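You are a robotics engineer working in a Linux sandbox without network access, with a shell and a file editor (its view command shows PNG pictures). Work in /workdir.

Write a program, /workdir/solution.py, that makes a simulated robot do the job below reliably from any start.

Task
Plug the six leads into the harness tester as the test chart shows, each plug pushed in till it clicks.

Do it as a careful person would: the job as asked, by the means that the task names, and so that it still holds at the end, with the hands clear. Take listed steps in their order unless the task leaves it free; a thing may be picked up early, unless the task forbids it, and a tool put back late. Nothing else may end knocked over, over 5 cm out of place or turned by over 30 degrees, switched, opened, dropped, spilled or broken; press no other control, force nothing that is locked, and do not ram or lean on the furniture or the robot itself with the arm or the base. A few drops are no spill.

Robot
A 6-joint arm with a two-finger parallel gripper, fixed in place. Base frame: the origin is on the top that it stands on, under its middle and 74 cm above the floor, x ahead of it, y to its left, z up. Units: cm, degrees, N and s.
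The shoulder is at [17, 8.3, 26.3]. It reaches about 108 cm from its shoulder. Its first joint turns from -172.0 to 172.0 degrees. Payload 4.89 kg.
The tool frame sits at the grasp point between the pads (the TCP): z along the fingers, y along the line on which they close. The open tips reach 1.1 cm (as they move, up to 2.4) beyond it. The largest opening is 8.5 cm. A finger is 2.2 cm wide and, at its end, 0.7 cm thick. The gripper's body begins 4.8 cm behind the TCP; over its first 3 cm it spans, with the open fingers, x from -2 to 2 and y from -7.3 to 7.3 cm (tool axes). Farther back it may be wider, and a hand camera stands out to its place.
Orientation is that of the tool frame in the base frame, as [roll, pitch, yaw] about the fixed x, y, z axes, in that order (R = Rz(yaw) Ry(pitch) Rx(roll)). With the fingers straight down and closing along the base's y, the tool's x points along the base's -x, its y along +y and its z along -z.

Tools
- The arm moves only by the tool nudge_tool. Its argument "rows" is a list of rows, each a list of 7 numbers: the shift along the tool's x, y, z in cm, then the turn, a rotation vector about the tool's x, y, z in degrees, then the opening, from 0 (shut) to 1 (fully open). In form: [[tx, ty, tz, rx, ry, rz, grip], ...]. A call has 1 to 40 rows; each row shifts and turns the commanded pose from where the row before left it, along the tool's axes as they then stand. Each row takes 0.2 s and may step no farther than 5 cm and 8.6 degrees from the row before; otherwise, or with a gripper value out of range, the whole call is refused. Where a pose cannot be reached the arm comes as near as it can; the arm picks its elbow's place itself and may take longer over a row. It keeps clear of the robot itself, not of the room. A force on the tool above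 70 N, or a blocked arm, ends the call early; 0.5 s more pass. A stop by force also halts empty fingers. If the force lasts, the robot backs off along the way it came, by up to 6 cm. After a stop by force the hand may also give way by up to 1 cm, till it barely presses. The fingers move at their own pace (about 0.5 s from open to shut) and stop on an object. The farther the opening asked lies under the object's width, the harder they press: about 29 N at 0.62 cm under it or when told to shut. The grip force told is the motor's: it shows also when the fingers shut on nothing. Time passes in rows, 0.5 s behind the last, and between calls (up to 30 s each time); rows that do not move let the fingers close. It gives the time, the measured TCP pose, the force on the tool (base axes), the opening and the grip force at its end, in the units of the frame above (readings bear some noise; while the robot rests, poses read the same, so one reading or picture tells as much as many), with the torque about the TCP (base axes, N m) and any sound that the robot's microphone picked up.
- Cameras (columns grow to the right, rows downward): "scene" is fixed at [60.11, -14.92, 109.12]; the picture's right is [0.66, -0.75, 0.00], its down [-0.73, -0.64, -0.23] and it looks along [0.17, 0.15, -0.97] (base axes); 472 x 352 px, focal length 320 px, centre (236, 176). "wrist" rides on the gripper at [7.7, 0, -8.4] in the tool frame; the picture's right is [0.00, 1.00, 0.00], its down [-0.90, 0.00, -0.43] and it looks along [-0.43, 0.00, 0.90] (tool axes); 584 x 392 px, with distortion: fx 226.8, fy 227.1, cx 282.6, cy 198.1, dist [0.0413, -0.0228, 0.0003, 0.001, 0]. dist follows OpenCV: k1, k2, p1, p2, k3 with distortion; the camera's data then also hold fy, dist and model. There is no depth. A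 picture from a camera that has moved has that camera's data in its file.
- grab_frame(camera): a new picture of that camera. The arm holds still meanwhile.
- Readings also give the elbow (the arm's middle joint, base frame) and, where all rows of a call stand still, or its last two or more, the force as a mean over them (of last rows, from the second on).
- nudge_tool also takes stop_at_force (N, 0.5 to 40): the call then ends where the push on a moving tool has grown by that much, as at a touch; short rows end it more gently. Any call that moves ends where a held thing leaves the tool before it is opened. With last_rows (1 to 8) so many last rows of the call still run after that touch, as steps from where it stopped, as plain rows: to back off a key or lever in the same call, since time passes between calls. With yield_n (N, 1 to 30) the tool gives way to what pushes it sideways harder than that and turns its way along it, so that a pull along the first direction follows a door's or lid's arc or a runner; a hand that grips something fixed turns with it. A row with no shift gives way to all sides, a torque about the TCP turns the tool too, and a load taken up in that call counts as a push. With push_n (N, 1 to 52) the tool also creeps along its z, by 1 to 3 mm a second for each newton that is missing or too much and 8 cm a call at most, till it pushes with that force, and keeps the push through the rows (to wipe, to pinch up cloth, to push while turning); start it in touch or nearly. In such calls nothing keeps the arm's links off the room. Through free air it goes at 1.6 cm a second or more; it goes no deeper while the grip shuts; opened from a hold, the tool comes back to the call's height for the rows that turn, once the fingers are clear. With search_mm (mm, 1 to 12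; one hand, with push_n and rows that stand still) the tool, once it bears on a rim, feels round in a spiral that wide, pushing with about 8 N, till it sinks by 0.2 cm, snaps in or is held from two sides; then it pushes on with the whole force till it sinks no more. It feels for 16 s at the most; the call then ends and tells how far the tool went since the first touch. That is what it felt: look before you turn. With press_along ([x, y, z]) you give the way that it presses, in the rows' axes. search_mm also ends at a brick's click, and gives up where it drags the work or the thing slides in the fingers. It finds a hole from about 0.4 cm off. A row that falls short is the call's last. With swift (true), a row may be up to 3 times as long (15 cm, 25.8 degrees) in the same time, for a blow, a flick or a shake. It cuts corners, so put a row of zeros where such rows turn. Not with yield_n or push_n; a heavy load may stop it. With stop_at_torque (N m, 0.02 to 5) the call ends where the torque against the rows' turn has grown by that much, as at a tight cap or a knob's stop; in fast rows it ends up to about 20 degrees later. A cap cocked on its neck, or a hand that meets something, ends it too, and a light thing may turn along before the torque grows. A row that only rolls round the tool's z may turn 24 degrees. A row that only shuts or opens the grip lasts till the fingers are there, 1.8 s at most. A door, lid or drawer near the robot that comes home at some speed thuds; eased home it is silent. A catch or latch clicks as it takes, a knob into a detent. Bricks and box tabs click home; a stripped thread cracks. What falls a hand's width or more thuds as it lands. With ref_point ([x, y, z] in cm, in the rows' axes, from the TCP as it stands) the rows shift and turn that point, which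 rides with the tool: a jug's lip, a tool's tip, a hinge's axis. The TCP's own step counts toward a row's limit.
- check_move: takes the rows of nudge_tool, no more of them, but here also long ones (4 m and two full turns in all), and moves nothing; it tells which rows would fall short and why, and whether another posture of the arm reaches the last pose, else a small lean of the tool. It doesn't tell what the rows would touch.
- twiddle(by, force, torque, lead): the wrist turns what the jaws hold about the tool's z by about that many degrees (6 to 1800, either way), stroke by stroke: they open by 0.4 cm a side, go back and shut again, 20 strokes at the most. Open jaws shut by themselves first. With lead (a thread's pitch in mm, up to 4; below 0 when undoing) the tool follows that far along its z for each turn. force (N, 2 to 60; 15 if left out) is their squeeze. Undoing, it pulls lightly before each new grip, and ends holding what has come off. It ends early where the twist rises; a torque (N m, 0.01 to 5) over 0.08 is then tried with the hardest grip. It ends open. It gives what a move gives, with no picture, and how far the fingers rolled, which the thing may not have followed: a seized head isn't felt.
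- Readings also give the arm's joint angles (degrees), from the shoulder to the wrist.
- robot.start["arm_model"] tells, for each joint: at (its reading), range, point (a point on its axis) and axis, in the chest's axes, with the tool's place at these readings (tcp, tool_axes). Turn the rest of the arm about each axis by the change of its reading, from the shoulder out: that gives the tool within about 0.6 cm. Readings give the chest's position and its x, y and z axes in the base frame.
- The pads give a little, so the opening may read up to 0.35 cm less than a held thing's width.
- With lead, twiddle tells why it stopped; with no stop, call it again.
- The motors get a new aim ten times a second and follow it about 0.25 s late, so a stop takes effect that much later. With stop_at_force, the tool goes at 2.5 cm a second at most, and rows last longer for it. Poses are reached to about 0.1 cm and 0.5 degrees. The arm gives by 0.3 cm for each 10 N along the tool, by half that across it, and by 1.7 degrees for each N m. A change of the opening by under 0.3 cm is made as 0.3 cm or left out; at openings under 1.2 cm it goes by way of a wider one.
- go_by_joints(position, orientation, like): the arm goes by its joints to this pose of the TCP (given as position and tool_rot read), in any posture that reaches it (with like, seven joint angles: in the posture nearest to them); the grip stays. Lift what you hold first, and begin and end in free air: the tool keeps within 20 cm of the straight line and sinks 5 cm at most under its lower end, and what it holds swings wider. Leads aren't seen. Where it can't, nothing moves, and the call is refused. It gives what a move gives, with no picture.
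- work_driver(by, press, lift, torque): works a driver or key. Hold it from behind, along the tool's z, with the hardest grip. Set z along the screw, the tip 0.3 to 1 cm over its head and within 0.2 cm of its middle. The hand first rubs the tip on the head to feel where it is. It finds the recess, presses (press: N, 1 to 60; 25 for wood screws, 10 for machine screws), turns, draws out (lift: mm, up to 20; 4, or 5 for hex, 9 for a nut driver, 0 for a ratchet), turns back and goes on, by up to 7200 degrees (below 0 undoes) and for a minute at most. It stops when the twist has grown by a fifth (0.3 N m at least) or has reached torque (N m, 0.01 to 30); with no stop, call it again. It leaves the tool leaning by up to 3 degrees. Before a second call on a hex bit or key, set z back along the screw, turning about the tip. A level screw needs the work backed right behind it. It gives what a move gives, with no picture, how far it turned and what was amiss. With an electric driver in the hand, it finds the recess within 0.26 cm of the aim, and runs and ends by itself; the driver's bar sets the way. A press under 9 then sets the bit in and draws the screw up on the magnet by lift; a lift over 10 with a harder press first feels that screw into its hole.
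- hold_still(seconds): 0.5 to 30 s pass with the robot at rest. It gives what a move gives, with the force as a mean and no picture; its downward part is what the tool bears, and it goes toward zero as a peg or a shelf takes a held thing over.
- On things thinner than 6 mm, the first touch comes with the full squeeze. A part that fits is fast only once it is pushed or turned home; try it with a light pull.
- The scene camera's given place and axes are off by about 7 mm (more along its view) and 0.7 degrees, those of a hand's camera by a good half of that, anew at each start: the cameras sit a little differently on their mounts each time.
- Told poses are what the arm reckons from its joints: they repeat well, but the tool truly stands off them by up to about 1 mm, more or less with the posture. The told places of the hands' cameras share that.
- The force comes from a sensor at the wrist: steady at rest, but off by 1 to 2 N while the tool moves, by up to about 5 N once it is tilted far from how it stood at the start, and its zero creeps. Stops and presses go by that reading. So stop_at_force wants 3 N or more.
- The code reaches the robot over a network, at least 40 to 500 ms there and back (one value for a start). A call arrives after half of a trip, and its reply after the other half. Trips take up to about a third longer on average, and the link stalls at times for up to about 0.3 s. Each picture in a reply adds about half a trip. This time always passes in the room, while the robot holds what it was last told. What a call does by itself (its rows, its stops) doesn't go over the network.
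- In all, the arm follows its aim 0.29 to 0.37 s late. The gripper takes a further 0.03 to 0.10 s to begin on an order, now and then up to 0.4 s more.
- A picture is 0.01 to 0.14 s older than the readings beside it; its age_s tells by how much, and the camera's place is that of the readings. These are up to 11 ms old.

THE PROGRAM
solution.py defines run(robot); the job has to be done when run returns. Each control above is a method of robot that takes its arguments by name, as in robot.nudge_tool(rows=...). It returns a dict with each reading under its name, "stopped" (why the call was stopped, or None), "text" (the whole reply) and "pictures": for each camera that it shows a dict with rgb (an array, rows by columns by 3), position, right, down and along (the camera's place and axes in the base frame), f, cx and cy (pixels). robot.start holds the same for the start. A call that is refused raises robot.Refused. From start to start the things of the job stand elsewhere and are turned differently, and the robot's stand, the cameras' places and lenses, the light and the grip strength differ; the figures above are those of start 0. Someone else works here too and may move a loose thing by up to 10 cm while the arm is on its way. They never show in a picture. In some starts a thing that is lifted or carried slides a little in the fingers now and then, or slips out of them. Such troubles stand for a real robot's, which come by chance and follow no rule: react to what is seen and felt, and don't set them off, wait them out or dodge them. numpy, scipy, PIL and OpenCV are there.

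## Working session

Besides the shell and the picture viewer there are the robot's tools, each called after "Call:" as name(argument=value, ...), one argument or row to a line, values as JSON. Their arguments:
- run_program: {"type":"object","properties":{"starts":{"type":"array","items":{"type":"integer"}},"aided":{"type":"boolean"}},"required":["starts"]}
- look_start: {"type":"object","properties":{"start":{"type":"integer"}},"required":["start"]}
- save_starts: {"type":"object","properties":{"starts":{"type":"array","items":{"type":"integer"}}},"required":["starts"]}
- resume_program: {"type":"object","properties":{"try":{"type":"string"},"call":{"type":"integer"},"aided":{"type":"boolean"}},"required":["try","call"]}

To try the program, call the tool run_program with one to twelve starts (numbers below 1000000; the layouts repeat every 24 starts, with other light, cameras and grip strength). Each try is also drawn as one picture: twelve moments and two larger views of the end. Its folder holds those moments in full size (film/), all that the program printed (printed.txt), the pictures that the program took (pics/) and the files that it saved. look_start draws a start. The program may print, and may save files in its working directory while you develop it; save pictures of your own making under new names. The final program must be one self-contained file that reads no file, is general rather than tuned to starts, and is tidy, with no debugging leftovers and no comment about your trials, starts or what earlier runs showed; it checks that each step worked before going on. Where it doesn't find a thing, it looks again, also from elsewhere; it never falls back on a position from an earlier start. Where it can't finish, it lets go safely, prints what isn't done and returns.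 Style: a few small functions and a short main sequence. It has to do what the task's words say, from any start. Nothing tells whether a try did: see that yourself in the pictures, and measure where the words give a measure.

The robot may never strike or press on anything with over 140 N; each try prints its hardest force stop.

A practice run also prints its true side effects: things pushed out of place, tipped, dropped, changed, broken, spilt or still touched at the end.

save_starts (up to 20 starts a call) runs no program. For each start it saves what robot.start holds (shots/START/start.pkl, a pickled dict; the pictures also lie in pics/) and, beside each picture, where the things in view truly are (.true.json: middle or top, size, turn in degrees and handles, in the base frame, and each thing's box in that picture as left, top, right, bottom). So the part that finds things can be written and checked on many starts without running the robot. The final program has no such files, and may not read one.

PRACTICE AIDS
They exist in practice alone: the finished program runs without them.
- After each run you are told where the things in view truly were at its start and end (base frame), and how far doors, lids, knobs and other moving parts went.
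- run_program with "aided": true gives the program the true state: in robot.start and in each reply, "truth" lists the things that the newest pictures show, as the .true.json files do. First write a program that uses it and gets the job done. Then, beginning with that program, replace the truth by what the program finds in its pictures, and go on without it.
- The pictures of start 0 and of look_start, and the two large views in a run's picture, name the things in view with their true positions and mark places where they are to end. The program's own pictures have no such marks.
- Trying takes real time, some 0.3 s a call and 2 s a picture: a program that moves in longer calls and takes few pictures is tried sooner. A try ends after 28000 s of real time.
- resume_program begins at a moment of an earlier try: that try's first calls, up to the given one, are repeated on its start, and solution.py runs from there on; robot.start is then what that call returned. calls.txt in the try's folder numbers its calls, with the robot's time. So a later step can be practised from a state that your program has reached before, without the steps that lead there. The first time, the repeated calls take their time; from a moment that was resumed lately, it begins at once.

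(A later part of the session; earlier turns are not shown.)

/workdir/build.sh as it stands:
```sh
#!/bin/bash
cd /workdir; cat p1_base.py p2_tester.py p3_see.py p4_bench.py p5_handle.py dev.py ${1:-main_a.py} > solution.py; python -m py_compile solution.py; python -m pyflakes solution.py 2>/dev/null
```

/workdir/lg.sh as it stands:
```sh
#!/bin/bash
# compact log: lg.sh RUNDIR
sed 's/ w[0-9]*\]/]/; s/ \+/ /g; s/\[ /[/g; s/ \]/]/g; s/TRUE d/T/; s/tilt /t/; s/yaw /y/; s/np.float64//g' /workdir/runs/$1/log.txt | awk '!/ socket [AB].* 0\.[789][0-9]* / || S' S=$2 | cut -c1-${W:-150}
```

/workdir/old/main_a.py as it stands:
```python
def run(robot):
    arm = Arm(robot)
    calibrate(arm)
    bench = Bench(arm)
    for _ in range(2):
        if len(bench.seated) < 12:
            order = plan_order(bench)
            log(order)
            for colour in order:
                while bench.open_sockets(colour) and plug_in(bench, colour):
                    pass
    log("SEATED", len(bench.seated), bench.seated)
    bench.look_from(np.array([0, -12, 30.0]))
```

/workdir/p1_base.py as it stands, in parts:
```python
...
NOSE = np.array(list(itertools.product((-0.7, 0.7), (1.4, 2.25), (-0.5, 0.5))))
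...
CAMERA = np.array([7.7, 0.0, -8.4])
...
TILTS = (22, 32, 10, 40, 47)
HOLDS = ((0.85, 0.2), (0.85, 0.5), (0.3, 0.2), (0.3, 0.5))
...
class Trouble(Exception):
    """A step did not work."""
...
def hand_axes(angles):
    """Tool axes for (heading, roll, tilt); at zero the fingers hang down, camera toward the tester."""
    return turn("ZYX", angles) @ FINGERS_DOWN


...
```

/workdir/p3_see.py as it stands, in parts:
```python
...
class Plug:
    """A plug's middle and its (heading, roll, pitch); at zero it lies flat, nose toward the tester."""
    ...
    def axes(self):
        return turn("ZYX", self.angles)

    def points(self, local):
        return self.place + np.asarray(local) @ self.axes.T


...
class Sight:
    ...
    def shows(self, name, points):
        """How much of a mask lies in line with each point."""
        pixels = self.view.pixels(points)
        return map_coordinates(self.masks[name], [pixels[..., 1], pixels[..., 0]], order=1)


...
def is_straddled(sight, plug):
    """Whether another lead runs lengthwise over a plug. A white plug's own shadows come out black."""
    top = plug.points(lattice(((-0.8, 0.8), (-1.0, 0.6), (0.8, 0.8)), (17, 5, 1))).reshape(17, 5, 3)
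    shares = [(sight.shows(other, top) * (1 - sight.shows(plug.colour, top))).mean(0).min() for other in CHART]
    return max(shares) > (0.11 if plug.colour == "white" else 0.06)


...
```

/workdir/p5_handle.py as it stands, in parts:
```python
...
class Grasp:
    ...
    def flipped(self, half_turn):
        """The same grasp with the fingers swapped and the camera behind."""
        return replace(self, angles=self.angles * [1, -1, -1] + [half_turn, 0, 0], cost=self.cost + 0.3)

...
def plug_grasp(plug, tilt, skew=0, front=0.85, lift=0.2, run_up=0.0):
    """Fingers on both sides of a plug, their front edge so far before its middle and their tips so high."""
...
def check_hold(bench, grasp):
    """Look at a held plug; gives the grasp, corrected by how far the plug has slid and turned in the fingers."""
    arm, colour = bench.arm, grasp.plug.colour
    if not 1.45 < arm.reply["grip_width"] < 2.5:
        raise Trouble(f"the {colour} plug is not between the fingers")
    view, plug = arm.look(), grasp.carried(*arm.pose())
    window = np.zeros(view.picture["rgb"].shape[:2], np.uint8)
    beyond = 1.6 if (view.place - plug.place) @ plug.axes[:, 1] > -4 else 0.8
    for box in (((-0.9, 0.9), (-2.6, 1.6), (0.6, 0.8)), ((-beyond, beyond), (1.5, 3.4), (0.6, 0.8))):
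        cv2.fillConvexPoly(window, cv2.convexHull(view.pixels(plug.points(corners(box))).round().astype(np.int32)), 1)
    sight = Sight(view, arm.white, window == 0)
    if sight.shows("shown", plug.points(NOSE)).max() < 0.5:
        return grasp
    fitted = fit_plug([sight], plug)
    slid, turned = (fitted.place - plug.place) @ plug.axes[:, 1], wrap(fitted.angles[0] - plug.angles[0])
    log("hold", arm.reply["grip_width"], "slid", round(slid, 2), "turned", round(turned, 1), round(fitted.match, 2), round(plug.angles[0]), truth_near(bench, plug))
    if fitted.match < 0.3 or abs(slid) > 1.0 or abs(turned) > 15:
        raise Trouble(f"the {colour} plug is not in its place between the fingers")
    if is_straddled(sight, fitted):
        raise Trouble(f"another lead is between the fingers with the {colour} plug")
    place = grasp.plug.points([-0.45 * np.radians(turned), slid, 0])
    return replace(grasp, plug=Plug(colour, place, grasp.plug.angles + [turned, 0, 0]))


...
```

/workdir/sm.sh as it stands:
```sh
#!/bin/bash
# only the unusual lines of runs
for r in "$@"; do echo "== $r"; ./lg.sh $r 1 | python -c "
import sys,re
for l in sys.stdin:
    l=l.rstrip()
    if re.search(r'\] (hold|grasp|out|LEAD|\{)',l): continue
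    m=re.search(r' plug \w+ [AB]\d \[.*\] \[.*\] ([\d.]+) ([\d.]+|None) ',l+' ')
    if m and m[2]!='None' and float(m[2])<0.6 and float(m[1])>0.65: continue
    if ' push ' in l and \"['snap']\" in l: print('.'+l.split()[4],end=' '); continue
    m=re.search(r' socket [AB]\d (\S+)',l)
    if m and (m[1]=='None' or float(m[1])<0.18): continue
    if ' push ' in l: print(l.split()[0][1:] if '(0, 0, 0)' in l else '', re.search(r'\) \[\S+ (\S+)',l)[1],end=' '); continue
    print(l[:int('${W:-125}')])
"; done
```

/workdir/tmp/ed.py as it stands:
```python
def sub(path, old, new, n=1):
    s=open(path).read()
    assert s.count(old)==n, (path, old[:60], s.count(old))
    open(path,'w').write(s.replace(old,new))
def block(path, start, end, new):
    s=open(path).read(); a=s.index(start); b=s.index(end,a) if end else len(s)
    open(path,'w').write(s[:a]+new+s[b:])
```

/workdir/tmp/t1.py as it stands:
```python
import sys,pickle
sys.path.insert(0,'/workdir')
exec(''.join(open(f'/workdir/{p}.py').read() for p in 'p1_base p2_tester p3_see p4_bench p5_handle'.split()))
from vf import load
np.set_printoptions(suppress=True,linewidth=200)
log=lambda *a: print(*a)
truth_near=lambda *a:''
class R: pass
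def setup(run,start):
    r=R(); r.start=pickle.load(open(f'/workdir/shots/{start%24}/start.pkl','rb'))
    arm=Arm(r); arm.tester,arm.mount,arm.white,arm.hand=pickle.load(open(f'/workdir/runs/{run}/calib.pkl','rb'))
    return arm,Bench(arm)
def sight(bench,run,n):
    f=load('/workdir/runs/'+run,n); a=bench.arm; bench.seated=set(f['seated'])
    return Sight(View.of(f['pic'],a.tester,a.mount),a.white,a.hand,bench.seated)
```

```bash
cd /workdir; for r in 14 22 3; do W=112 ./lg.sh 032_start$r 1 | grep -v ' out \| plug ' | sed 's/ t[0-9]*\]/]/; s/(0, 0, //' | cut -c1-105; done
```

```text
[c31 f10] grasp [178.4 0. -22.] 2.75 run-up 0 -0.23 1.88 True
[c39 f12] push A6 0) [-0.01 0.86 0.01] 1.88 ['snap'] True [-0. 0. 0.]
[c52 f15] grasp [137.4 -0. -22.] 2.75 run-up -2.3 0.09 1.91 True
[c53 f16] hold 1.91 slid -0.01 turned -0.0 0.7 -42 
[c58 f17] push B3 0) [0.02 0.9 -0.06] 1.88 ['snap'] True [-0. 0. 0.]
[c70 f20] grasp [188.6 0. -22.] 2.75 run-up 0 -0.05 1.91 True
[c71 f21] hold 1.91 slid 0.3 turned -1.0 0.38 9 T[-0.03 0.13 -0.01] y8 t90 z [0.0, 1.6]
[c74 f21] regrip [8. 0. 0.] 1.91
[c75 f22] hold 1.91 slid 0.12 turned 1.7 0.44 8 T[-0.01 -0.18 -0.03] y7 t90 z [0.0, 1.7]
[c82 f23] push B5 0) [-0.05 1.23 -0.09] 1.88 ['snap'] True [-0. 0. 0.]
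[c95 f26] grasp [98. 0. 22.] 2.75 run-up 2 0.38 1.91 True
[c96 f27] hold 1.91 slid -0.06 turned -0.8 0.81 98 T[0.05 -0.06 0.03] y98 t88 z [0.0, 1.8]
[c100 f28] hold 1.88 slid -0.19 turned 0.9 0.75 0 T[0.05 -0.09 -0.03] y1 t88 z [4.8, 6.6]
[c102 f28] push A4 0) [0.01 0.77 0.01] 1.88 ['snap'] True [-0. 0. 0.]
[c108 f30] socket A1 None T[30.43 -5.55 -3.85] y3 t90 z [0.0, 1.6]
[c110 f31] socket A4 -0.01 T[0.03 0.05 0.05] y0 t88 z [3.8, 5.6]
[c112 f32] socket A6 -0.07 
[c116 f34] socket B3 -0.07 
[c118 f35] socket B5 -0.04 T[0.03 0.06 -0.05] y-1 t90 z [3.8, 5.4]
[c31 f10] grasp [-168.6 0. -22.] 3.31 run-up 0 -0.02 1.92 True
[c32 f11] hold 1.92 slid 0.07 turned -0.7 0.72 11 
[c39 f12] push A6 0) [-0.09 0.86 -0.13] 1.92 ['snap'] True [-0. 0. 0.]
[c51 f15] grasp [-221.9 -0. -22.] 2.75 run-up 0 -0.08 1.89 True
[c52 f16] hold 1.89 slid 0.08 turned 0.4 0.77 -42 
[c58 f17] push B3 0) [-0.13 1.03 -0.03] 1.89 ['snap'] True [-0. 0. 0.]
[c70 f20] grasp [-162.9 0. -22.] 2.75 run-up 0 -0.01 1.92 True
[c71 f21] hold 1.92 slid 0.23 turned 5.3 0.58 17 T[0.04 0.02 -0.03] y17 t90 z [0.0, 1.6]
[c74 f21] regrip [22. 0. 0.] 1.92
[c75 f22] hold 1.92 slid -0.18 turned 0.6 0.66 22 T[0.11 -0.23 -0.07] y22 t90 z [0.0, 1.6]
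[c82 f23] push B5 0) [-0.14 0.86 0.03] 1.89 ['snap'] True [-0. 0. 0.]
[c95 f26] grasp [-96.4 0. -22.] 2.75 run-up 4 0.11 1.92 True
[c96 f27] hold 1.92 slid 0.1 turned 2.3 0.6 84 T[0.03 0.02 -0.02] y83 t90 z [0.0, 1.7]
[c99 f27] regrip [86. 0. 0.] 1.92
[c100 f28] hold 1.92 slid -0.37 turned -0.5 0.69 86 T[0.72 -0.08 -0.02] y85 t90 z [0.0, 1.7]
[c106 f29] push A4 0) [-0.07 1.06 -0.04] 1.89 ['snap'] True [-0. 0. 0.]
[c113 f31] socket A1 None T[30.9 -1.66 -3.85] y-22 t90 z [0.0, 1.6]
[c115 f32] socket A4 0.11 T[-0.09 -0.12 -0.05] y0 t89 z [3.8, 5.5]
[c117 f33] socket A6 -0.04 
[c121 f35] socket B3 -0.04 
[c123 f36] socket B5 0.02 T[-0.12 -0.01 -0.05] y0 t89 z [3.8, 5.5]
[c31 f10] grasp [176.1 -0. -22.] 2.75 run-up 0 -0.3 1.88 True
[c32 f11] hold 1.88 slid -0.16 turned -0.2 0.73 -3 
[c39 f12] push A6 0) [-0.04 0.72 -0.03] 1.88 ['snap'] True [-0. 0. 0.]
[c51 f15] grasp [122.2 0. -22.] 2.75 run-up 0 -0.3 1.91 True
[c52 f16] hold 1.91 slid -0.0 turned -0.5 0.77 -58 
[c57 f17] push B3 0) [-0.07 0.91 -0.1] 1.91 ['snap'] True [-0. 0. 0.]
[c69 f20] grasp [163.8 0. -22.] 2.75 run-up 0 -0.08 1.91 True
[c70 f21] hold 1.91 slid 0.07 turned 5.2 0.51 -17 T[0. -0.02 0.] y-17 t90 z [0.0, 1.6]
[c73 f21] regrip [-11. 0. 0.] 1.91
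[c74 f22] hold 1.91 slid 0.11 turned 0.7 0.47 -11 T[-0.01 -0.1 0.1] y-11 t91 z [0.0, 1.7]
[c81 f23] push B5 0) [-0.05 0.3 -0.13] 1.91 [] True [-0. 0. 0.]
[c82 f23] push B5 6) [-0.08 0.36 -0.11] 1.91 [] True [-0. 0. 0.]
[c83 f23] push B5 -6) [-0.06 0.35 -0.17] 1.91 [] True [-0. 0. 0.]
[c92 f23] tamp B5 [] p[20.29 -3.5 6.03] a
[c99 f25] socket B5 None T[-3.05 -1.3 -3.85] y-17 t90 z [0.0, 1.6]
[c119 f33] grasp [162.9 0. -22.] 2.75 run-up 0 -0.27 1.88 True
[c126 f35] push B5 0) [-0.07 0.71 -0.05] 1.88 ['snap'] True [-0. 0. 0.]
[c141 f39] grasp [87.3 0. 10.] 2.75 run-up 2 0.54 1.91 True
[c142 f40] hold 1.91 slid -0.12 turned 0.5 0.79 88 T[0.08 -0.08 -0.] y88 t89 z [0.0, 1.7]
[c146 f41] hold 1.91 slid -0.02 turned 0.8 0.61 0 T[0.03 0.04 0.01] y0 t89 z [5.0, 6.7]
[c148 f41] push A4 0) [-0.11 0.75 -0.04] 1.91 ['snap'] True [-0. 0. 0.]
[c154 f43] socket A1 None T[25.25 -8.71 -3.85] y4 t90 z [0.0, 1.6]
[c156 f44] socket A4 0.08 T[-0.05 -0.01 -0.05] y0 t89 z [3.8, 5.5]
[c158 f45] socket A6 -0.1 
[c162 f47] socket B3 -0.01 
[c164 f48] socket B5 0.08 T[-0.05 -0. -0.05] y0 t90 z [3.8, 5.4]
```

```bash
cd /workdir && python - <<'EOF'
exec(open('/workdir/tmp/ed.py').read())
P='p5_handle.py'
sub(P,'''    beyond = 1.6 if (view.place - plug.place) @ plug.axes[:, 1] > -4 else 0.8
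    for box in (((-0.9, 0.9), (-2.6, 1.6), (0.6, 0.8)), ((-beyond, beyond), (1.5, 3.4), (0.6, 0.8))):
''','''    for box in (((-0.85, 0.85), (-2.6, 1.6), (0.6, 0.8)), ((-1.6, 1.6), (1.5, 3.4), (0.6, 0.8))):
''')
sub(P,'''    if sight.shows("shown", plug.points(NOSE)).max() < 0.5:
        return grasp
''','''    if is_straddled(sight, plug):
        raise Trouble(f"another lead is between the fingers with the {colour} plug")
    if (view.place - plug.place) @ plug.axes[:, 1] < -5 or sight.shows("shown", plug.points(NOSE)).max() < 0.5:
        return grasp
''')
sub(P,'''    if is_straddled(sight, fitted):
        raise Trouble(f"another lead is between the fingers with the {colour} plug")
''','')
sub(P,'''    """Look at a held plug; gives the grasp, corrected by how far the plug has slid and turned in the fingers."""''',
'''    """Look at a held plug; where its nose shows from the front, correct the grasp by how far it has slid and turned."""''')
EOF
python - <<'EOF'
exec(open('/workdir/tmp/t1.py').read())
for t in TILTS:
  for h in HOLDS[::2]:
    p=Plug('red',np.zeros(3),np.zeros(3)); g=plug_grasp(p,t,0,*h); f=g.flipped(180)
    print(t,(g.place+hand_axes(g.angles)@CAMERA).round(1),(f.place+hand_axes(f.angles)@CAMERA).round(1))
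EOF
./build.sh
```

```text
22 [ 0.   2.9 12.7] [ -0.  -11.4   6.9]
22 [ 0.   2.4 12.7] [ -0.  -11.9   6.9]
32 [ 0.   0.7 13.2] [ -0.  -12.3   5.1]
32 [ 0.   0.2 13.2] [ -0.  -12.9   5.1]
10 [ 0.   5.5 11.6] [-0.  -9.7  8.9]
10 [ 0.   4.9 11.6] [ -0.  -10.2   8.9]
40 [ 0.  -1.  13.3] [ -0.  -12.8   3.4]
40 [ 0.  -1.6 13.3] [ -0.  -13.4   3.4]
47 [ 0.  -2.5 13.2] [ -0.  -13.1   1.9]
47 [ 0.  -3.1 13.2] [ -0.  -13.6   1.9]
```

Call:
run_program(
  starts=[39,41,47,32,25,30,34,38,36,42,26,29],
  aided=true,
)

```text
start 39: the program ran to its end; ended at 1546 s after 712 calls; force stops 0; side effects: none; picture: runs/033_start39/film.png
truly, at the start (base frame, cm): red lead middle [85.0, 1.0, 0.3]; red plug middle [80.5, 12.6, 0.8], turned 8.0 degrees; red plug middle [86.0, 13.4, 0.8], turned 8.0 degrees; blue lead middle [36.8, -1.7, 0.3]; blue plug middle [40.1, 10.2, 0.8], turned -29.0 degrees; blue plug middle [45.0, 7.5, 0.8], turned -29.0 degrees; yellow lead middle [105.4, 1.5, 0.4]; white lead middle [52.7, 0.7, 0.3]; white plug middle [52.8, 13.1, 0.8], turned -13.0 degrees; white plug middle [58.2, 11.8, 0.8], turned -13.0 degrees; orange lead middle [67.0, 1.7, 0.3]; orange plug middle [65.5, 14.0, 0.8], turned -6.0 degrees; orange plug middle [71.1, 13.4, 0.8], turned -6.0 degrees; black lead middle [100.9, 3.6, 0.5]; black plug middle [91.5, 11.6, 0.8], turned 35.0 degrees; black plug middle [95.9, 15.0, 0.8], turned 35.0 degrees
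truly, at the end (base frame, cm): red lead middle [67.8, 10.0, 2.3]; red plug middle [51.5, 18.1, 4.6], turned 1.0 degrees; red plug middle [83.7, 18.1, 4.6], turned -1.0 degrees; blue lead middle [67.7, 7.8, 2.4]; blue plug middle [55.7, 18.1, 4.6], turned 0.0 degrees; blue plug middle [79.5, 18.1, 4.6], turned 0.0 degrees; yellow lead middle [76.0, 9.7, 3.0]; yellow plug middle [59.9, 18.1, 4.6], turned 2.0 degrees; yellow plug middle [92.1, 18.1, 4.6], turned 0.0 degrees; white lead middle [80.2, 9.8, 2.6]; white plug middle [64.1, 18.0, 4.5], turned 1.0 degrees; white plug middle [96.3, 18.1, 4.6], turned 0.0 degrees; orange lead middle [84.7, 9.8, 2.3]; orange plug middle [68.5, 17.9, 4.5], turned 5.0 degrees; orange plug middle [100.5, 18.1, 4.6], turned 0.0 degrees; black lead middle [81.8, 7.1, 2.0]
All twelve plugs have clicked in and sit as the chart shows.

start 41: the program ran to its end; ended at 1659 s after 775 calls; force stops 0; side effects: none; picture: runs/033_start41/film.png
truly, at the start (base frame, cm): red lead middle [86.1, 0.7, 0.3]; red plug middle [78.3, 9.7, 0.8], turned 35.0 degrees; red plug middle [82.9, 13.0, 0.8], turned 36.0 degrees; blue lead middle [43.4, 2.9, 0.3]; blue plug middle [39.7, 14.7, 0.8], turned 4.0 degrees; blue plug middle [45.3, 15.1, 0.8], turned 4.0 degrees; yellow lead middle [102.2, -14.0, 0.0]; yellow plug middle [101.2, -2.3, 0.9], turned -14.0 degrees; yellow plug middle [106.0, -1.8, 0.8], turned -4.0 degrees; white lead middle [62.1, -4.4, 0.3]; white plug middle [57.4, 7.1, 0.8], turned 9.0 degrees; white plug middle [62.9, 7.9, 0.8], turned 9.0 degrees; orange lead middle [71.0, 3.7, 0.3]; orange plug middle [65.7, 15.0, 0.8], turned 12.0 degrees; orange plug middle [71.2, 16.2, 0.8], turned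 12.0 degrees; black lead middle [95.2, -5.1, 0.5]
truly, at the end (base frame, cm): red lead middle [67.7, 10.0, 2.3]; red plug middle [51.5, 18.1, 4.6], turned 1.0 degrees; red plug middle [83.7, 18.1, 4.6], turned 0.0 degrees; blue lead middle [67.8, 7.7, 2.7]; blue plug middle [55.7, 18.1, 4.6], turned 0.0 degrees; blue plug middle [79.5, 18.1, 4.6], turned 0.0 degrees; yellow lead middle [75.9, 9.8, 2.7]; yellow plug middle [59.9, 18.1, 4.6], turned 0.0 degrees; yellow plug middle [92.1, 18.1, 4.6], turned -1.0 degrees; white lead middle [80.2, 9.7, 3.4]; white plug middle [64.1, 18.1, 4.6], turned 0.0 degrees; white plug middle [96.3, 18.1, 4.6], turned 0.0 degrees; orange lead middle [84.0, 10.2, 2.4]; orange plug middle [68.3, 18.1, 4.6], turned 0.0 degrees; orange plug middle [100.4, 18.1, 4.6], turned -2.0 degrees; black lead middle [81.3, 6.8, 2.3]
All twelve plugs have clicked in and sit as the chart shows.

start 47: the program ran to its end; ended at 1388 s after 563 calls; force stops 0; side effects: none; picture: runs/033_start47/film.png
truly, at the start (base frame, cm): red lead middle [78.7, 1.8, 0.3]; red plug middle [85.2, 12.3, 0.8], turned -19.0 degrees; blue lead middle [42.0, -10.7, 0.3]; blue plug middle [45.3, 1.3, 0.8], turned -28.0 degrees; blue plug middle [50.2, -1.4, 0.8], turned -28.0 degrees; yellow lead middle [105.0, 1.1, 0.3]; yellow plug middle [101.9, 13.1, 0.8], turned 1.0 degrees; yellow plug middle [107.5, 13.3, 0.8], turned 1.0 degrees; white lead middle [59.1, -0.7, 0.3]; white plug middle [51.2, 9.1, 0.8], turned 28.0 degrees; white plug middle [56.4, 11.2, 0.8], turned 23.0 degrees; orange lead middle [69.7, -5.7, 0.3]; orange plug middle [69.9, 6.4, 0.8], turned -14.0 degrees; orange plug middle [74.7, 5.8, 0.8], turned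 -15.0 degrees; black lead middle [95.1, -4.9, 0.3]; black plug middle [90.2, 6.5, 0.8], turned 10.0 degrees
truly, at the end (base frame, cm): red lead middle [67.7, 10.6, 2.3]; red plug middle [51.5, 18.1, 4.6], turned 0.0 degrees; red plug middle [83.7, 18.1, 4.6], turned 0.0 degrees; blue lead middle [67.0, 7.9, 2.5]; blue plug middle [55.7, 18.1, 4.6], turned 0.0 degrees; blue plug middle [79.5, 18.1, 4.6], turned 0.0 degrees; yellow lead middle [76.6, 10.8, 3.4]; yellow plug middle [92.1, 18.1, 4.6], turned 180.0 degrees; yellow plug middle [60.0, 18.0, 4.6], turned 2.0 degrees; white lead middle [79.8, 10.4, 3.6]; white plug middle [64.1, 18.1, 4.6], turned 1.0 degrees; white plug middle [96.3, 17.9, 4.4], turned 1.0 degrees; orange lead middle [84.3, 10.1, 2.4]; orange plug middle [68.3, 18.1, 4.6], turned 0.0 degrees; orange plug middle [100.5, 18.1, 4.6], turned 0.0 degrees; black lead middle [80.0, 6.7, 2.3]
All twelve plugs have clicked in and sit as the chart shows.

start 32: the program crashed; ended at 2001 s after 857 calls; force stops 0; side effects: none; picture: runs/033_start32/film.png
truly, at the start (base frame, cm): red lead middle [51.8, -3.5, 0.4]; red plug middle [46.1, -14.5, 0.8], turned 139.0 degrees; red plug middle [41.9, -10.9, 0.8], turned 139.0 degrees; blue lead middle [73.7, -41.4, 0.3]; blue plug middle [70.6, -53.4, 0.8], turned 152.0 degrees; blue plug middle [65.6, -50.8, 0.8], turned 152.0 degrees; yellow lead middle [41.2, 20.7, 0.3]; yellow plug middle [36.9, 9.1, 0.8], turned 146.0 degrees; yellow plug middle [32.2, 12.2, 0.8], turned 146.0 degrees; white lead middle [74.4, -12.7, 0.4]; white plug middle [71.9, -24.8, 0.8], turned 155.0 degrees; white plug middle [66.8, -22.5, 0.9], turned 157.0 degrees; orange lead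 middle [62.7, -18.9, 0.3]; orange plug middle [52.6, -26.2, 0.8], turned 113.0 degrees; orange plug middle [50.4, -21.1, 0.8], turned 113.0 degrees; black lead middle [51.4, 1.1, 0.4]
truly, at the end (base frame, cm): red lead middle [71.3, -22.0, 1.5]; red plug middle [64.0, -40.0, 4.5], turned 134.0 degrees; red plug middle [66.1, -15.0, 0.8], turned 160.0 degrees; blue lead middle [59.9, -21.6, 2.2]; blue plug middle [61.0, -37.1, 4.6], turned 135.0 degrees; yellow lead middle [52.4, -16.9, 2.8]; yellow plug middle [58.0, -34.1, 4.6], turned 135.0 degrees; white lead middle [49.6, -14.1, 3.0]; white plug middle [55.0, -31.1, 4.7], turned 135.0 degrees; orange lead middle [46.4, -11.1, 2.4]; orange plug middle [52.0, -28.2, 4.6], turned 135.0 degrees; black lead middle [68.9, -12.0, 2.4]; black plug middle [56.9, -9.0, 1.3], turned 128.0 degrees; black plug middle [71.0, -24.8, 1.1], turned -82.0 degrees; test chart middle [30.4, -41.7, 18.5], turned 134.0 degrees
Traceback (most recent call last):
  File "solution.py", line 1451, in run
    plug_all(bench)
    ~~~~~~~~^^^^^^^
  File "solution.py", line 1428, in plug_all
    if not all(plug_in(bench, colour) for _ in range(2) if bench.open_sockets(colour)):
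           ~~~^^^^^^^^^^^^^^^^^^^^^^^^^^^^^^^^^^^^^^^^^^^^^^^^^^^^^^^^^^^^^^^^^^^^^^^^
  File "solution.py", line 1428, in <genexpr>
    if not all(plug_in(bench, colour) for _ in range(2) if bench.open_sockets(colour)):
               ~~~~~~~^^^^^^^^^^^^^^^
  File "solution.py", line 1338, in plug_in
    insert(bench, grasp, sights, socket)
    ~~~~~~^^^^^^^^^^^^^^^^^^^^^^^^^^^^^^
  File "solution.py", line 1226, in insert
    grasp = slide_out(bench, pick_up(bench, grasp), sights)
                             ~~~~~~~^^^^^^^^^^^^^^
  File "solution.py", line 1202, in pick_up
    grasp, width = planned, take(bench, planned)
                            ~~~~^^^^^^^^^^^^^^^^
  File "solution.py", line 923, in take
    arm.move(near)
    ~~~~~~~~^^^^^^
  File "solution.py", line 207, in move
    self.reply = self.call("nudge_tool", rows=rows[first:first + 40], **limit)
                 ~~~~~~~~~^^^^^^^^^^^^^^^^^^^^^^^^^^^^^^^^^^^^^^^^^^^^^^^^^^^^
  File "solution.py", line 193, in call
    reply = getattr(self.robot, control)(**arguments)
  File "solution.py", line 1374, in call
    if r.get('clock', 0) > CAP: log('CAPPED', sorted(set(COLOUR_OF) - s.bench.seated)); raise RuntimeError('cap')
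                                                                                        ^^^^^^^^^^^^^^^^^^^^^^^^^
RuntimeError: cap

start 25: the program ran to its end; ended at 1245 s after 604 calls; force stops 0; side effects: none; picture: runs/033_start25/film.png
truly, at the start (base frame, cm): red lead middle [82.9, -1.9, 0.3]; red plug middle [78.8, 9.8, 0.8], turned 6.0 degrees; red plug middle [84.4, 10.4, 0.8], turned 6.0 degrees; blue lead middle [47.2, 4.9, 0.3]; blue plug middle [39.4, 14.5, 0.8], turned 26.0 degrees; blue plug middle [44.4, 17.0, 0.8], turned 26.0 degrees; yellow lead middle [96.7, -7.7, 0.3]; yellow plug middle [94.4, 4.5, 0.8], turned -3.0 degrees; yellow plug middle [100.0, 4.2, 0.8], turned -3.0 degrees; white lead middle [60.1, -5.9, 0.3]; white plug middle [57.5, 6.2, 0.8], turned -1.0 degrees; white plug middle [63.1, 6.1, 0.8], turned -1.0 degrees; orange lead middle [75.4, 4.9, 0.3]; orange plug middle [73.3, 15.5, 0.8], turned 18.0 degrees; orange plug middle [78.6, 17.1, 0.8], turned 18.0 degrees; black lead middle [87.1, -9.2, 0.4]
truly, at the end (base frame, cm): red lead middle [68.1, 9.7, 2.3]; red plug middle [51.7, 17.9, 4.6], turned 5.0 degrees; red plug middle [83.7, 18.1, 4.6], turned 0.0 degrees; blue lead middle [67.7, 7.7, 2.5]; blue plug middle [55.7, 18.1, 4.6], turned 0.0 degrees; blue plug middle [79.5, 18.1, 4.6], turned 0.0 degrees; yellow lead middle [76.0, 9.8, 2.9]; yellow plug middle [59.9, 18.1, 4.6], turned 0.0 degrees; yellow plug middle [92.1, 18.1, 4.6], turned 0.0 degrees; white lead middle [80.2, 9.8, 3.1]; white plug middle [64.1, 18.1, 4.6], turned 0.0 degrees; white plug middle [96.3, 18.1, 4.6], turned 0.0 degrees; orange lead middle [83.6, 11.3, 2.1]; orange plug middle [68.3, 18.1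, 4.6], turned 0.0 degrees; orange plug middle [100.5, 18.0, 4.5], turned 1.0 degrees; black lead middle [80.0, 6.8, 2.0]
All twelve plugs have clicked in and sit as the chart shows.

start 30: the program ran to its end; ended at 814 s after 338 calls; force stops 0; side effects: none; picture: runs/033_start30/film.png
truly, at the start (base frame, cm): red lead middle [74.9, -2.1, 0.3]; red plug middle [77.4, 10.1, 0.8], turned -25.0 degrees; red plug middle [82.5, 7.7, 0.8], turned -25.0 degrees; blue lead middle [45.9, -4.6, 0.3]; blue plug middle [39.5, 6.0, 0.8], turned 18.0 degrees; blue plug middle [44.8, 7.7, 0.8], turned 18.0 degrees; yellow lead middle [101.6, -2.8, 0.3]; yellow plug middle [103.2, 9.6, 0.8], turned -20.0 degrees; yellow plug middle [108.4, 7.6, 0.8], turned -20.0 degrees; white lead middle [52.3, 4.7, 0.3]; white plug middle [48.5, 16.5, 0.8], turned 5.0 degrees; white plug middle [54.1, 17.0, 0.8], turned 5.0 degrees; orange lead middle [66.0, 1.8, 0.3]; orange plug middle [63.5, 14.0, 0.8], turned -2.0 degrees; orange plug middle [69.1, 13.8, 0.8], turned -2.0 degrees; black lead middle [88.4, 4.1, 0.3]
truly, at the end (base frame, cm): red lead middle [67.9, 10.3, 2.4]; red plug middle [51.5, 18.1, 4.6], turned 0.0 degrees; red plug middle [83.7, 18.1, 4.6], turned 0.0 degrees; blue lead middle [67.7, 7.7, 2.5]; blue plug middle [55.7, 18.1, 4.6], turned 0.0 degrees; blue plug middle [79.5, 18.1, 4.6], turned 0.0 degrees; yellow lead middle [75.9, 9.7, 3.2]; yellow plug middle [59.9, 18.1, 4.6], turned 0.0 degrees; yellow plug middle [92.1, 18.1, 4.6], turned 0.0 degrees; white lead middle [80.2, 9.9, 2.9]; white plug middle [64.1, 18.1, 4.6], turned 0.0 degrees; white plug middle [96.3, 18.1, 4.6], turned 0.0 degrees; orange lead middle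 [84.2, 9.7, 2.9]; orange plug middle [68.3, 18.1, 4.6], turned 0.0 degrees; orange plug middle [100.5, 18.1, 4.6], turned -1.0 degrees; black lead middle [80.7, 6.9, 1.8]
All twelve plugs have clicked in and sit as the chart shows.

start 34: the program ran to its end; ended at 1799 s after 873 calls; force stops 0; side effects: none; picture: runs/033_start34/film.png
truly, at the start (base frame, cm): red lead middle [74.7, 4.6, 0.4]; red plug middle [77.8, 16.6, 0.8], turned -26.0 degrees; red plug middle [82.7, 14.1, 0.8], turned -28.0 degrees; blue lead middle [44.6, 2.7, 0.3]; blue plug middle [42.6, 15.0, 0.8], turned -4.0 degrees; blue plug middle [48.2, 14.6, 0.8], turned -4.0 degrees; yellow lead middle [102.3, -2.4, 0.3]; yellow plug middle [104.0, 9.9, 0.8], turned -21.0 degrees; white lead middle [58.7, -4.3, 0.3]; white plug middle [53.3, 6.8, 0.8], turned 13.0 degrees; white plug middle [58.7, 8.1, 0.8], turned 13.0 degrees; orange lead middle [76.6, -4.3, 0.4]; orange plug middle [70.1, 6.5, 0.8], turned 21.0 degrees; orange plug middle [72.8, 6.6, 1.2], turned 36.0 degrees; black lead middle [92.1, -2.8, 0.3]; black plug middle [88.3, 9.0, 0.8], turned 5.0 degrees
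truly, at the end (base frame, cm): red lead middle [66.9, 12.5, 3.7]; red plug middle [51.5, 18.1, 4.6], turned 0.0 degrees; red plug middle [83.7, 18.1, 4.6], turned 0.0 degrees; blue lead middle [68.0, 8.0, 2.7]; blue plug middle [55.7, 18.1, 4.6], turned 1.0 degrees; blue plug middle [79.4, 18.0, 4.7], turned -2.0 degrees; yellow lead middle [76.8, 10.6, 3.5]; yellow plug middle [60.0, 18.1, 4.6], turned 3.0 degrees; yellow plug middle [92.0, 18.1, 4.6], turned -2.0 degrees; white lead middle [80.4, 10.1, 3.7]; white plug middle [64.2, 18.1, 4.6], turned 3.0 degrees; white plug middle [96.2, 18.0, 4.6], turned -4.0 degrees; orange lead middle [83.9, 14.8, 3.9]; orange plug middle [100.4, 18.1, 4.6], turned -3.0 degrees; orange plug middle [68.4, 18.0, 4.6], turned 4.0 degrees; black lead middle [81.0, 9.5, 2.7]
All twelve plugs have clicked in and sit as the chart shows.

start 38: the program ran to its end; ended at 793 s after 312 calls; force stops 0; side effects: none; picture: runs/033_start38/film.png
truly, at the start (base frame, cm): red lead middle [29.2, 55.7, 0.3]; red plug middle [17.3, 52.0, 0.8], turned 94.0 degrees; red plug middle [16.9, 57.5, 0.8], turned 94.0 degrees; blue lead middle [42.9, 19.8, 0.2]; blue plug middle [31.3, 15.3, 0.8], turned 98.0 degrees; blue plug middle [30.5, 20.9, 0.8], turned 98.0 degrees; yellow lead middle [31.7, 78.0, 0.3]; yellow plug middle [19.4, 76.9, 0.8], turned 82.0 degrees; yellow plug middle [20.2, 82.5, 0.8], turned 82.0 degrees; white lead middle [38.9, 32.3, 0.3]; white plug middle [27.4, 27.6, 0.8], turned 99.0 degrees; white plug middle [26.6, 33.2, 0.8], turned 99.0 degrees; orange lead middle [24.8, 37.1, 0.3]; orange plug middle [12.8, 33.6, 0.8], turned 93.0 degrees; orange plug middle [12.7, 39.2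, 0.8], turned 93.0 degrees; black lead middle [25.0, 64.8, 0.3]
truly, at the end (base frame, cm): red lead middle [19.8, 37.7, 2.4]; red plug middle [11.7, 21.5, 4.6], turned 91.0 degrees; red plug middle [11.7, 53.7, 4.6], turned 90.0 degrees; blue lead middle [22.0, 37.7, 2.5]; blue plug middle [11.7, 25.7, 4.6], turned 90.0 degrees; blue plug middle [11.7, 49.5, 4.6], turned 90.0 degrees; yellow lead middle [20.1, 46.0, 3.1]; yellow plug middle [11.7, 29.9, 4.6], turned 90.0 degrees; yellow plug middle [11.7, 62.1, 4.6], turned 90.0 degrees; white lead middle [20.0, 50.2, 3.3]; white plug middle [11.7, 34.1, 4.6], turned 90.0 degrees; white plug middle [11.7, 66.3, 4.6], turned 89.0 degrees; orange lead middle [19.6, 54.2, 2.8]; orange plug middle [11.7, 38.3, 4.6], turned 90.0 degrees; orange plug middle [11.7, 70.5, 4.6], turned 90.0 degrees; black lead middle [22.9, 50.4, 1.9]
All twelve plugs have clicked in and sit as the chart shows.

start 36: the program ran to its end; ended at 1058 s after 487 calls; force stops 0; side effects: none; picture: runs/033_start36/film.png
truly, at the start (base frame, cm): red lead middle [80.0, 2.0, 0.8]; red plug middle [79.3, 15.0, 0.8], turned -4.0 degrees; red plug middle [85.6, 12.5, 0.8], turned -12.0 degrees; blue lead middle [42.7, -1.7, 0.3]; blue plug middle [42.1, 10.7, 0.8], turned -10.0 degrees; blue plug middle [47.6, 9.7, 0.8], turned -10.0 degrees; yellow lead middle [101.4, 5.5, 0.3]; yellow plug middle [105.7, 17.1, 0.8], turned -33.0 degrees; yellow plug middle [110.4, 14.0, 0.8], turned -33.0 degrees; white lead middle [58.8, 3.2, 0.3]; white plug middle [57.3, 15.5, 0.8], turned -6.0 degrees; white plug middle [62.9, 14.9, 0.8], turned -6.0 degrees; orange lead middle [75.8, -5.7, 0.3]; orange plug middle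 [70.9, 5.7, 0.8], turned 11.0 degrees; orange plug middle [76.3, 6.7, 0.8], turned 8.0 degrees; black lead middle [87.4, -6.2, 0.3]
truly, at the end (base frame, cm): red lead middle [67.9, 10.2, 2.3]; red plug middle [51.5, 18.1, 4.6], turned 0.0 degrees; red plug middle [83.7, 18.1, 4.6], turned 0.0 degrees; blue lead middle [67.7, 7.7, 2.5]; blue plug middle [55.7, 18.1, 4.6], turned 0.0 degrees; blue plug middle [79.5, 18.1, 4.6], turned 0.0 degrees; yellow lead middle [75.9, 9.7, 3.3]; yellow plug middle [59.9, 18.1, 4.6], turned 0.0 degrees; yellow plug middle [92.1, 18.1, 4.6], turned 0.0 degrees; white lead middle [80.1, 9.9, 3.0]; white plug middle [64.1, 18.1, 4.5], turned 0.0 degrees; white plug middle [96.3, 18.1, 4.6], turned 0.0 degrees; orange lead middle [84.4, 9.9, 2.3]; orange plug middle [68.3, 18.1, 4.6], turned 0.0 degrees; orange plug middle [100.5, 18.1, 4.6], turned 0.0 degrees; black lead middle [80.1, 6.8, 2.0]
All twelve plugs have clicked in and sit as the chart shows.

start 42: the program ran to its end; ended at 949 s after 429 calls; force stops 0; side effects: none; picture: runs/033_start42/film.png
truly, at the start (base frame, cm): red lead middle [86.2, 1.7, 0.6]; red plug middle [79.0, 11.4, 0.8], turned 26.0 degrees; red plug middle [84.1, 13.9, 0.8], turned 26.0 degrees; blue lead middle [32.0, 11.5, 0.3]; blue plug middle [35.8, 23.3, 0.8], turned -31.0 degrees; blue plug middle [40.6, 20.3, 0.8], turned -31.0 degrees; yellow lead middle [101.7, -1.3, 0.3]; white lead middle [46.2, 4.8, 0.3]; white plug middle [50.8, 16.3, 0.8], turned -35.0 degrees; white plug middle [55.4, 13.1, 0.8], turned -35.0 degrees; orange lead middle [72.8, 4.7, 0.3]; orange plug middle [66.6, 15.5, 0.8], turned 17.0 degrees; orange plug middle [71.9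, 17.1, 0.8], turned 17.0 degrees; black lead middle [86.4, -11.7, 0.2]
truly, at the end (base frame, cm): red lead middle [67.6, 9.8, 2.5]; red plug middle [51.5, 18.1, 4.6], turned 0.0 degrees; red plug middle [83.7, 18.1, 4.6], turned 0.0 degrees; blue lead middle [67.6, 7.8, 2.3]; blue plug middle [55.7, 18.1, 4.6], turned 0.0 degrees; blue plug middle [79.5, 18.1, 4.5], turned 0.0 degrees; yellow lead middle [76.0, 9.8, 3.0]; yellow plug middle [59.9, 18.1, 4.6], turned 0.0 degrees; yellow plug middle [92.1, 18.1, 4.6], turned 0.0 degrees; white lead middle [80.2, 10.0, 2.4]; white plug middle [64.1, 18.1, 4.6], turned 0.0 degrees; white plug middle [96.3, 18.1, 4.6], turned 0.0 degrees; orange lead middle [84.4, 10.0, 2.4]; orange plug middle [68.3, 18.1, 4.6], turned 0.0 degrees; orange plug middle [100.5, 18.1, 4.6], turned 0.0 degrees; black lead middle [80.1, 6.6, 2.5]
All twelve plugs have clicked in and sit as the chart shows.

start 26: the program ran to its end; ended at 850 s after 383 calls; force stops 0; side effects: none; picture: runs/033_start26/film.png
truly, at the start (base frame, cm): red lead middle [83.2, 3.5, 0.3]; red plug middle [80.1, 15.5, 0.8], turned 1.0 degrees; red plug middle [85.7, 15.7, 0.8], turned 1.0 degrees; blue lead middle [35.6, 2.6, 0.3]; blue plug middle [39.5, 14.4, 0.8], turned -31.0 degrees; blue plug middle [44.3, 11.5, 0.8], turned -31.0 degrees; yellow lead middle [97.0, -11.2, 0.3]; yellow plug middle [94.9, 1.1, 0.8], turned -3.0 degrees; yellow plug middle [100.5, 0.8, 0.8], turned -3.0 degrees; white lead middle [65.4, -7.1, 0.5]; white plug middle [57.6, 2.6, 0.8], turned 27.0 degrees; white plug middle [62.8, 5.1, 0.8], turned 25.0 degrees; orange lead middle [65.2, -3.7, 0.4]; orange plug middle [70.4, 7.5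, 0.8], turned -37.0 degrees; orange plug middle [74.9, 4.2, 0.8], turned -37.0 degrees; black lead middle [97.7, 2.8, 0.4]
truly, at the end (base frame, cm): red lead middle [68.6, 11.0, 3.1]; red plug middle [51.6, 18.1, 4.6], turned 3.0 degrees; red plug middle [83.7, 18.1, 4.6], turned -1.0 degrees; blue lead middle [67.9, 7.8, 2.5]; blue plug middle [55.7, 18.1, 4.6], turned 0.0 degrees; blue plug middle [79.5, 18.1, 4.6], turned 1.0 degrees; yellow lead middle [75.8, 9.6, 3.3]; yellow plug middle [59.9, 18.1, 4.6], turned 0.0 degrees; yellow plug middle [92.1, 18.1, 4.6], turned 0.0 degrees; white lead middle [78.8, 12.0, 3.8]; white plug middle [64.1, 18.1, 4.6], turned -180.0 degrees; white plug middle [96.3, 18.1, 4.6], turned 0.0 degrees; orange lead middle [84.2, 9.7, 3.0]; orange plug middle [68.3, 18.1, 4.6], turned 0.0 degrees; orange plug middle [100.5, 18.1, 4.6], turned 0.0 degrees; black lead middle [79.7, 7.6, 2.2]
All twelve plugs have clicked in and sit as the chart shows.

start 29: the program ran to its end; ended at 1060 s after 500 calls; force stops 0; side effects: none; picture: runs/033_start29/film.png
truly, at the start (base frame, cm): red lead middle [83.0, -5.3, 0.3]; red plug middle [76.6, 5.3, 0.8], turned 18.0 degrees; red plug middle [81.9, 7.1, 0.8], turned 18.0 degrees; blue lead middle [39.1, -0.1, 0.3]; blue plug middle [43.7, 11.4, 0.8], turned -35.0 degrees; blue plug middle [48.3, 8.2, 0.8], turned -35.0 degrees; yellow lead middle [103.8, -6.2, 0.3]; yellow plug middle [102.4, 6.1, 0.8], turned -6.0 degrees; yellow plug middle [107.9, 5.5, 0.8], turned -6.0 degrees; white lead middle [62.2, -2.7, 0.3]; white plug middle [56.5, 8.3, 0.8], turned 14.0 degrees; white plug middle [61.9, 9.7, 0.8], turned 14.0 degrees; orange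 lead middle [72.8, 3.8, 0.3]; orange plug middle [69.2, 15.2, 0.8], turned 12.0 degrees; orange plug middle [74.7, 16.4, 0.8], turned 12.0 degrees; black lead middle [99.3, 2.7, 0.3]
truly, at the end (base frame, cm): red lead middle [68.1, 10.4, 2.3]; red plug middle [51.5, 18.1, 4.6], turned 0.0 degrees; red plug middle [83.7, 18.1, 4.6], turned 0.0 degrees; blue lead middle [67.8, 7.7, 2.5]; blue plug middle [55.7, 18.1, 4.6], turned 0.0 degrees; blue plug middle [79.5, 18.1, 4.6], turned 0.0 degrees; yellow lead middle [76.0, 10.0, 2.5]; yellow plug middle [59.9, 18.1, 4.6], turned 0.0 degrees; yellow plug middle [92.1, 18.1, 4.6], turned 0.0 degrees; white lead middle [80.2, 9.8, 3.2]; white plug middle [64.1, 18.1, 4.6], turned 0.0 degrees; white plug middle [96.3, 18.1, 4.6], turned 0.0 degrees; orange lead middle [83.9, 11.3, 2.4]; orange plug middle [68.3, 18.1, 4.6], turned 0.0 degrees; orange plug middle [100.5, 18.1, 4.6], turned 1.0 degrees; black lead middle [77.3, 7.8, 2.3]
All twelve plugs have clicked in and sit as the chart shows.
```

```bash
cd /workdir; mkdir -p old/v6c && cp p*.py main_a.py old/v6c/; cat > sn.sh <<'EOF'
#!/bin/bash
# short unusual log
W=${W:-112} ./sm.sh "$@" | sed 's/ T\[.*//; s/\[c[0-9]* f\([0-9]*\) t[0-9]*\]/f\1/; s/TROUBLE the /!/; s/TROUBLE /!/; s/ is between the fingers.*/ between/; s/ plug is not in its place.*/ misplaced/; s/ plug is not between.*/ missed/; s/\.\([] ]\)/\1/g' | grep -v 'tamp B6 \[\] p' | grep -v ' pinch 0.[23]'
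EOF
chmod +x sn.sh; ./sn.sh 033_start32 | head -64;  W=330 ./lg.sh 033_start32 1 | grep  '{\|LEAD' | cut -c1-330 | head -4
```

```text
== 033_start32
.A1 f26 plug red B2 [8.56 -8.59 0.8] [-58 0 0] 0.84 0.94
f28 pull red 1.75 0.52 [0.7 -13.5 2.5] [-54 0 5] lift 0.7 to [-1.5 -20.8 0.8] [-78 0 0]
f31 plug red B2 [-2.43 -19.53 0.8] [-52.2 0 0] 0.81 0.99
f31 !fingers ran into something
f36 plug red B2 [-2.85 -19.99 0.8] [-57.2 0 0] 0.81 0.94
f36 !fingers ran into something
f41 plug red B2 [-3.36 -20.47 0.8] [-62.2 0 0] 0.82 0.95
f41 !fingers ran into something
f46 plug red B2 [-3.9 -20.96 0.8] [-66.6 0 0] 0.83 0.95
f46 !fingers ran into something
f51 plug red B2 [-4.5 -21.45 0.8] [-69.6 0 0] 0.8 1.0
f53 pull red 1.66 0.71 [-22.6 -25.3 2.7] [61 0 25] lift 0.7 to [-25.9 -21.4 0.8] [-41 0 0]
f53 pull stopped p[-32.76 -25.13 3.41] a[61.3 0.2 25] F[-1.1 3.2 0.1]
f56 plug red B2 [-12.64 -23.91 0.8] [-64.5 0 0] 0.82 0.87
f56 !fingers ran into something
f61 plug red B2 [-12.81 -24.26 0.8] [-70.4 0 0] 0.82 0.89
f61 !fingers ran into something
.B6 .A5 f82 plug blue B1 [-33.29 5.08 0.8] [17.1 0 0] 0.89 None
f84 pull blue 0.78 0.29 [-30.9 -1.9 2.5] [21 0 45] lift 4.0 to [-32 -7.6 0.8] [27 0 0]
.B1 c298 0.02 c300 -0.11 c302 0.08 c304 -0.08 c306 0.25 c308 0.13 c310 -0.07 c312 -0.1 c314 -0.07 c316 -0.05 c318 -0.03 f94 failed the plug did not enter A2
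f94 lay down [-29.9 -9.5 1.2] [68 0 -9] 0
f94 !plug did not enter A2
c345 -0.01 c347 -0.05 c349 0.05 c351 0 c353 0.49 .A2 .A3 .B4 f123 plug white B5 [-19.74 -19.99 0.8] [-42.8 0 0] 0.68 0.65
f124 regrip [-41 0 0] 1.91
.B5 f129 plug white A4 [-7.62 -12.6 0.8] [71.3 0 0] 0.87 0.68
f130 !another lead between
f135 plug white A4 [-7.5 -12.79 0.8] [72.3 0 0] 0.86 0.76
c475 -0.15 c477 -0.1 c479 -0.13 c481 -0.19 c483 -0.16 c485 -0.1 c487 -0.13 c489 0.1 c491 -0.19 c493 -0.1 c495 -0.1 f137 failed the plug did not enter A4
f137 lay down [-6.1 -10.7 0.8] [58 0 0] 0
f137 !plug did not enter A4
f148 plug white A4 [-6.49 -10.98 0.8] [58.5 0 0] 0.63 0.97
f150 pull white 1.32 0.3 [4.6 -17.3 2.7] [50 0 25] lift 0.7 to [10.6 -21.4 0.8] [58 0 0]
.A4 f170 plug black B3 [-8.3 -25.16 0.89] [-65.6 15.7 3.8] 0.76 0.92
f172 pull black 0.49 0.09 [-13.1 -27.4 2.5] [-66 0 5] lift 4.0 to [-20.3 -16.9 0.8] [-24 0 0]
f175 plug black B3 [-11.83 -23.91 0.8] [-91.1 18.4 2.7] 0.77 None
f177 pull black 0.99 0.55 [-16.1 -24.1 2.5] [-58 0 5] lift 4.0 to [-16.7 -18.8 0.8] [-71 0 0]
f180 plug black B3 [-17.23 -17.89 0.87] [-52.5 19.8 2.7] 0.74 None
f182 pull black 1.16 0.38 [-30.9 -26.6 2.5] [-49 0 5] lift 0.7 to [-21.2 -20.9 0.8] [-53 0 0]
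f185 plug black B3 [-20.48 -22.17 0.8] [-70.6 0 0] 0.75 0.73
f186 regrip [-71 0 0] 1.91
c654 0.34  0.39  0.28 c658 -0.02 c660 0.32  0.38  0.28 c664 0.01 c666 0.06 c668 0.03 c670 0.18 c672 0.04 c674 0.05 c676 0.13 c678 0.16 f188 failed the plug did not enter B3
f188 lay down [-20.3 -22.2 0.8] [-71 0 0] 0
f188 !plug did not enter B3
f204 plug black A6 [-22.17 -18.22 0.8] [12.3 0 0] 0.44 1.45
f205 !another lead between
f221 plug black A6 [-20.8 -21.94 1.56] [-65.8 0 -19.3] 0.73 0.94
f221 regrip [-66 14 -19] 1.8
c774 0.08 c776 0.13 c778 0.18 c780 0.19 c782 0.35  0.26  0.52 f223 tamp A6 [] p[-3.57 -3.46 6.1] a
f238 regrip [-29 19 -31] 1.59
f239 lay down [5.7 -19.4 0.8] [-73 0 0] 30
f247 CAPPED ['A6', 'B2', 'B3']
[c39 f18 t67] {'red': ([(6, -7, 3), (12, -6, 4)],), 'blue': ([(-39, 3, 18)],), 'yellow': ([(29, -17, 11), (35, -16, 11)],), 'white': ([(-14, -16, 21), (-20, -18, 21)], 'orange'), 'orange': ([(-2, -5, -22), (-7, -3, -23)], 'white'), 'black': ([(21, -13, -26), (18, -10, -31)], 'red')}
[c39 f18 t67] LEAD red
[c198 f66 t418] {'blue': ([(-39, 3, 18)], 'red'), 'yellow': ([(35, -16, 10), (29, -17, 10)],), 'white': ([(-20, -18, -54), (-20, -20, -39)], 'red'), 'orange': ([(-2, -6, -33), (-7, -3, -30)],), 'black': ([(-14, -27, -103)],)}
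[c198 f66 t418] LEAD orange
```

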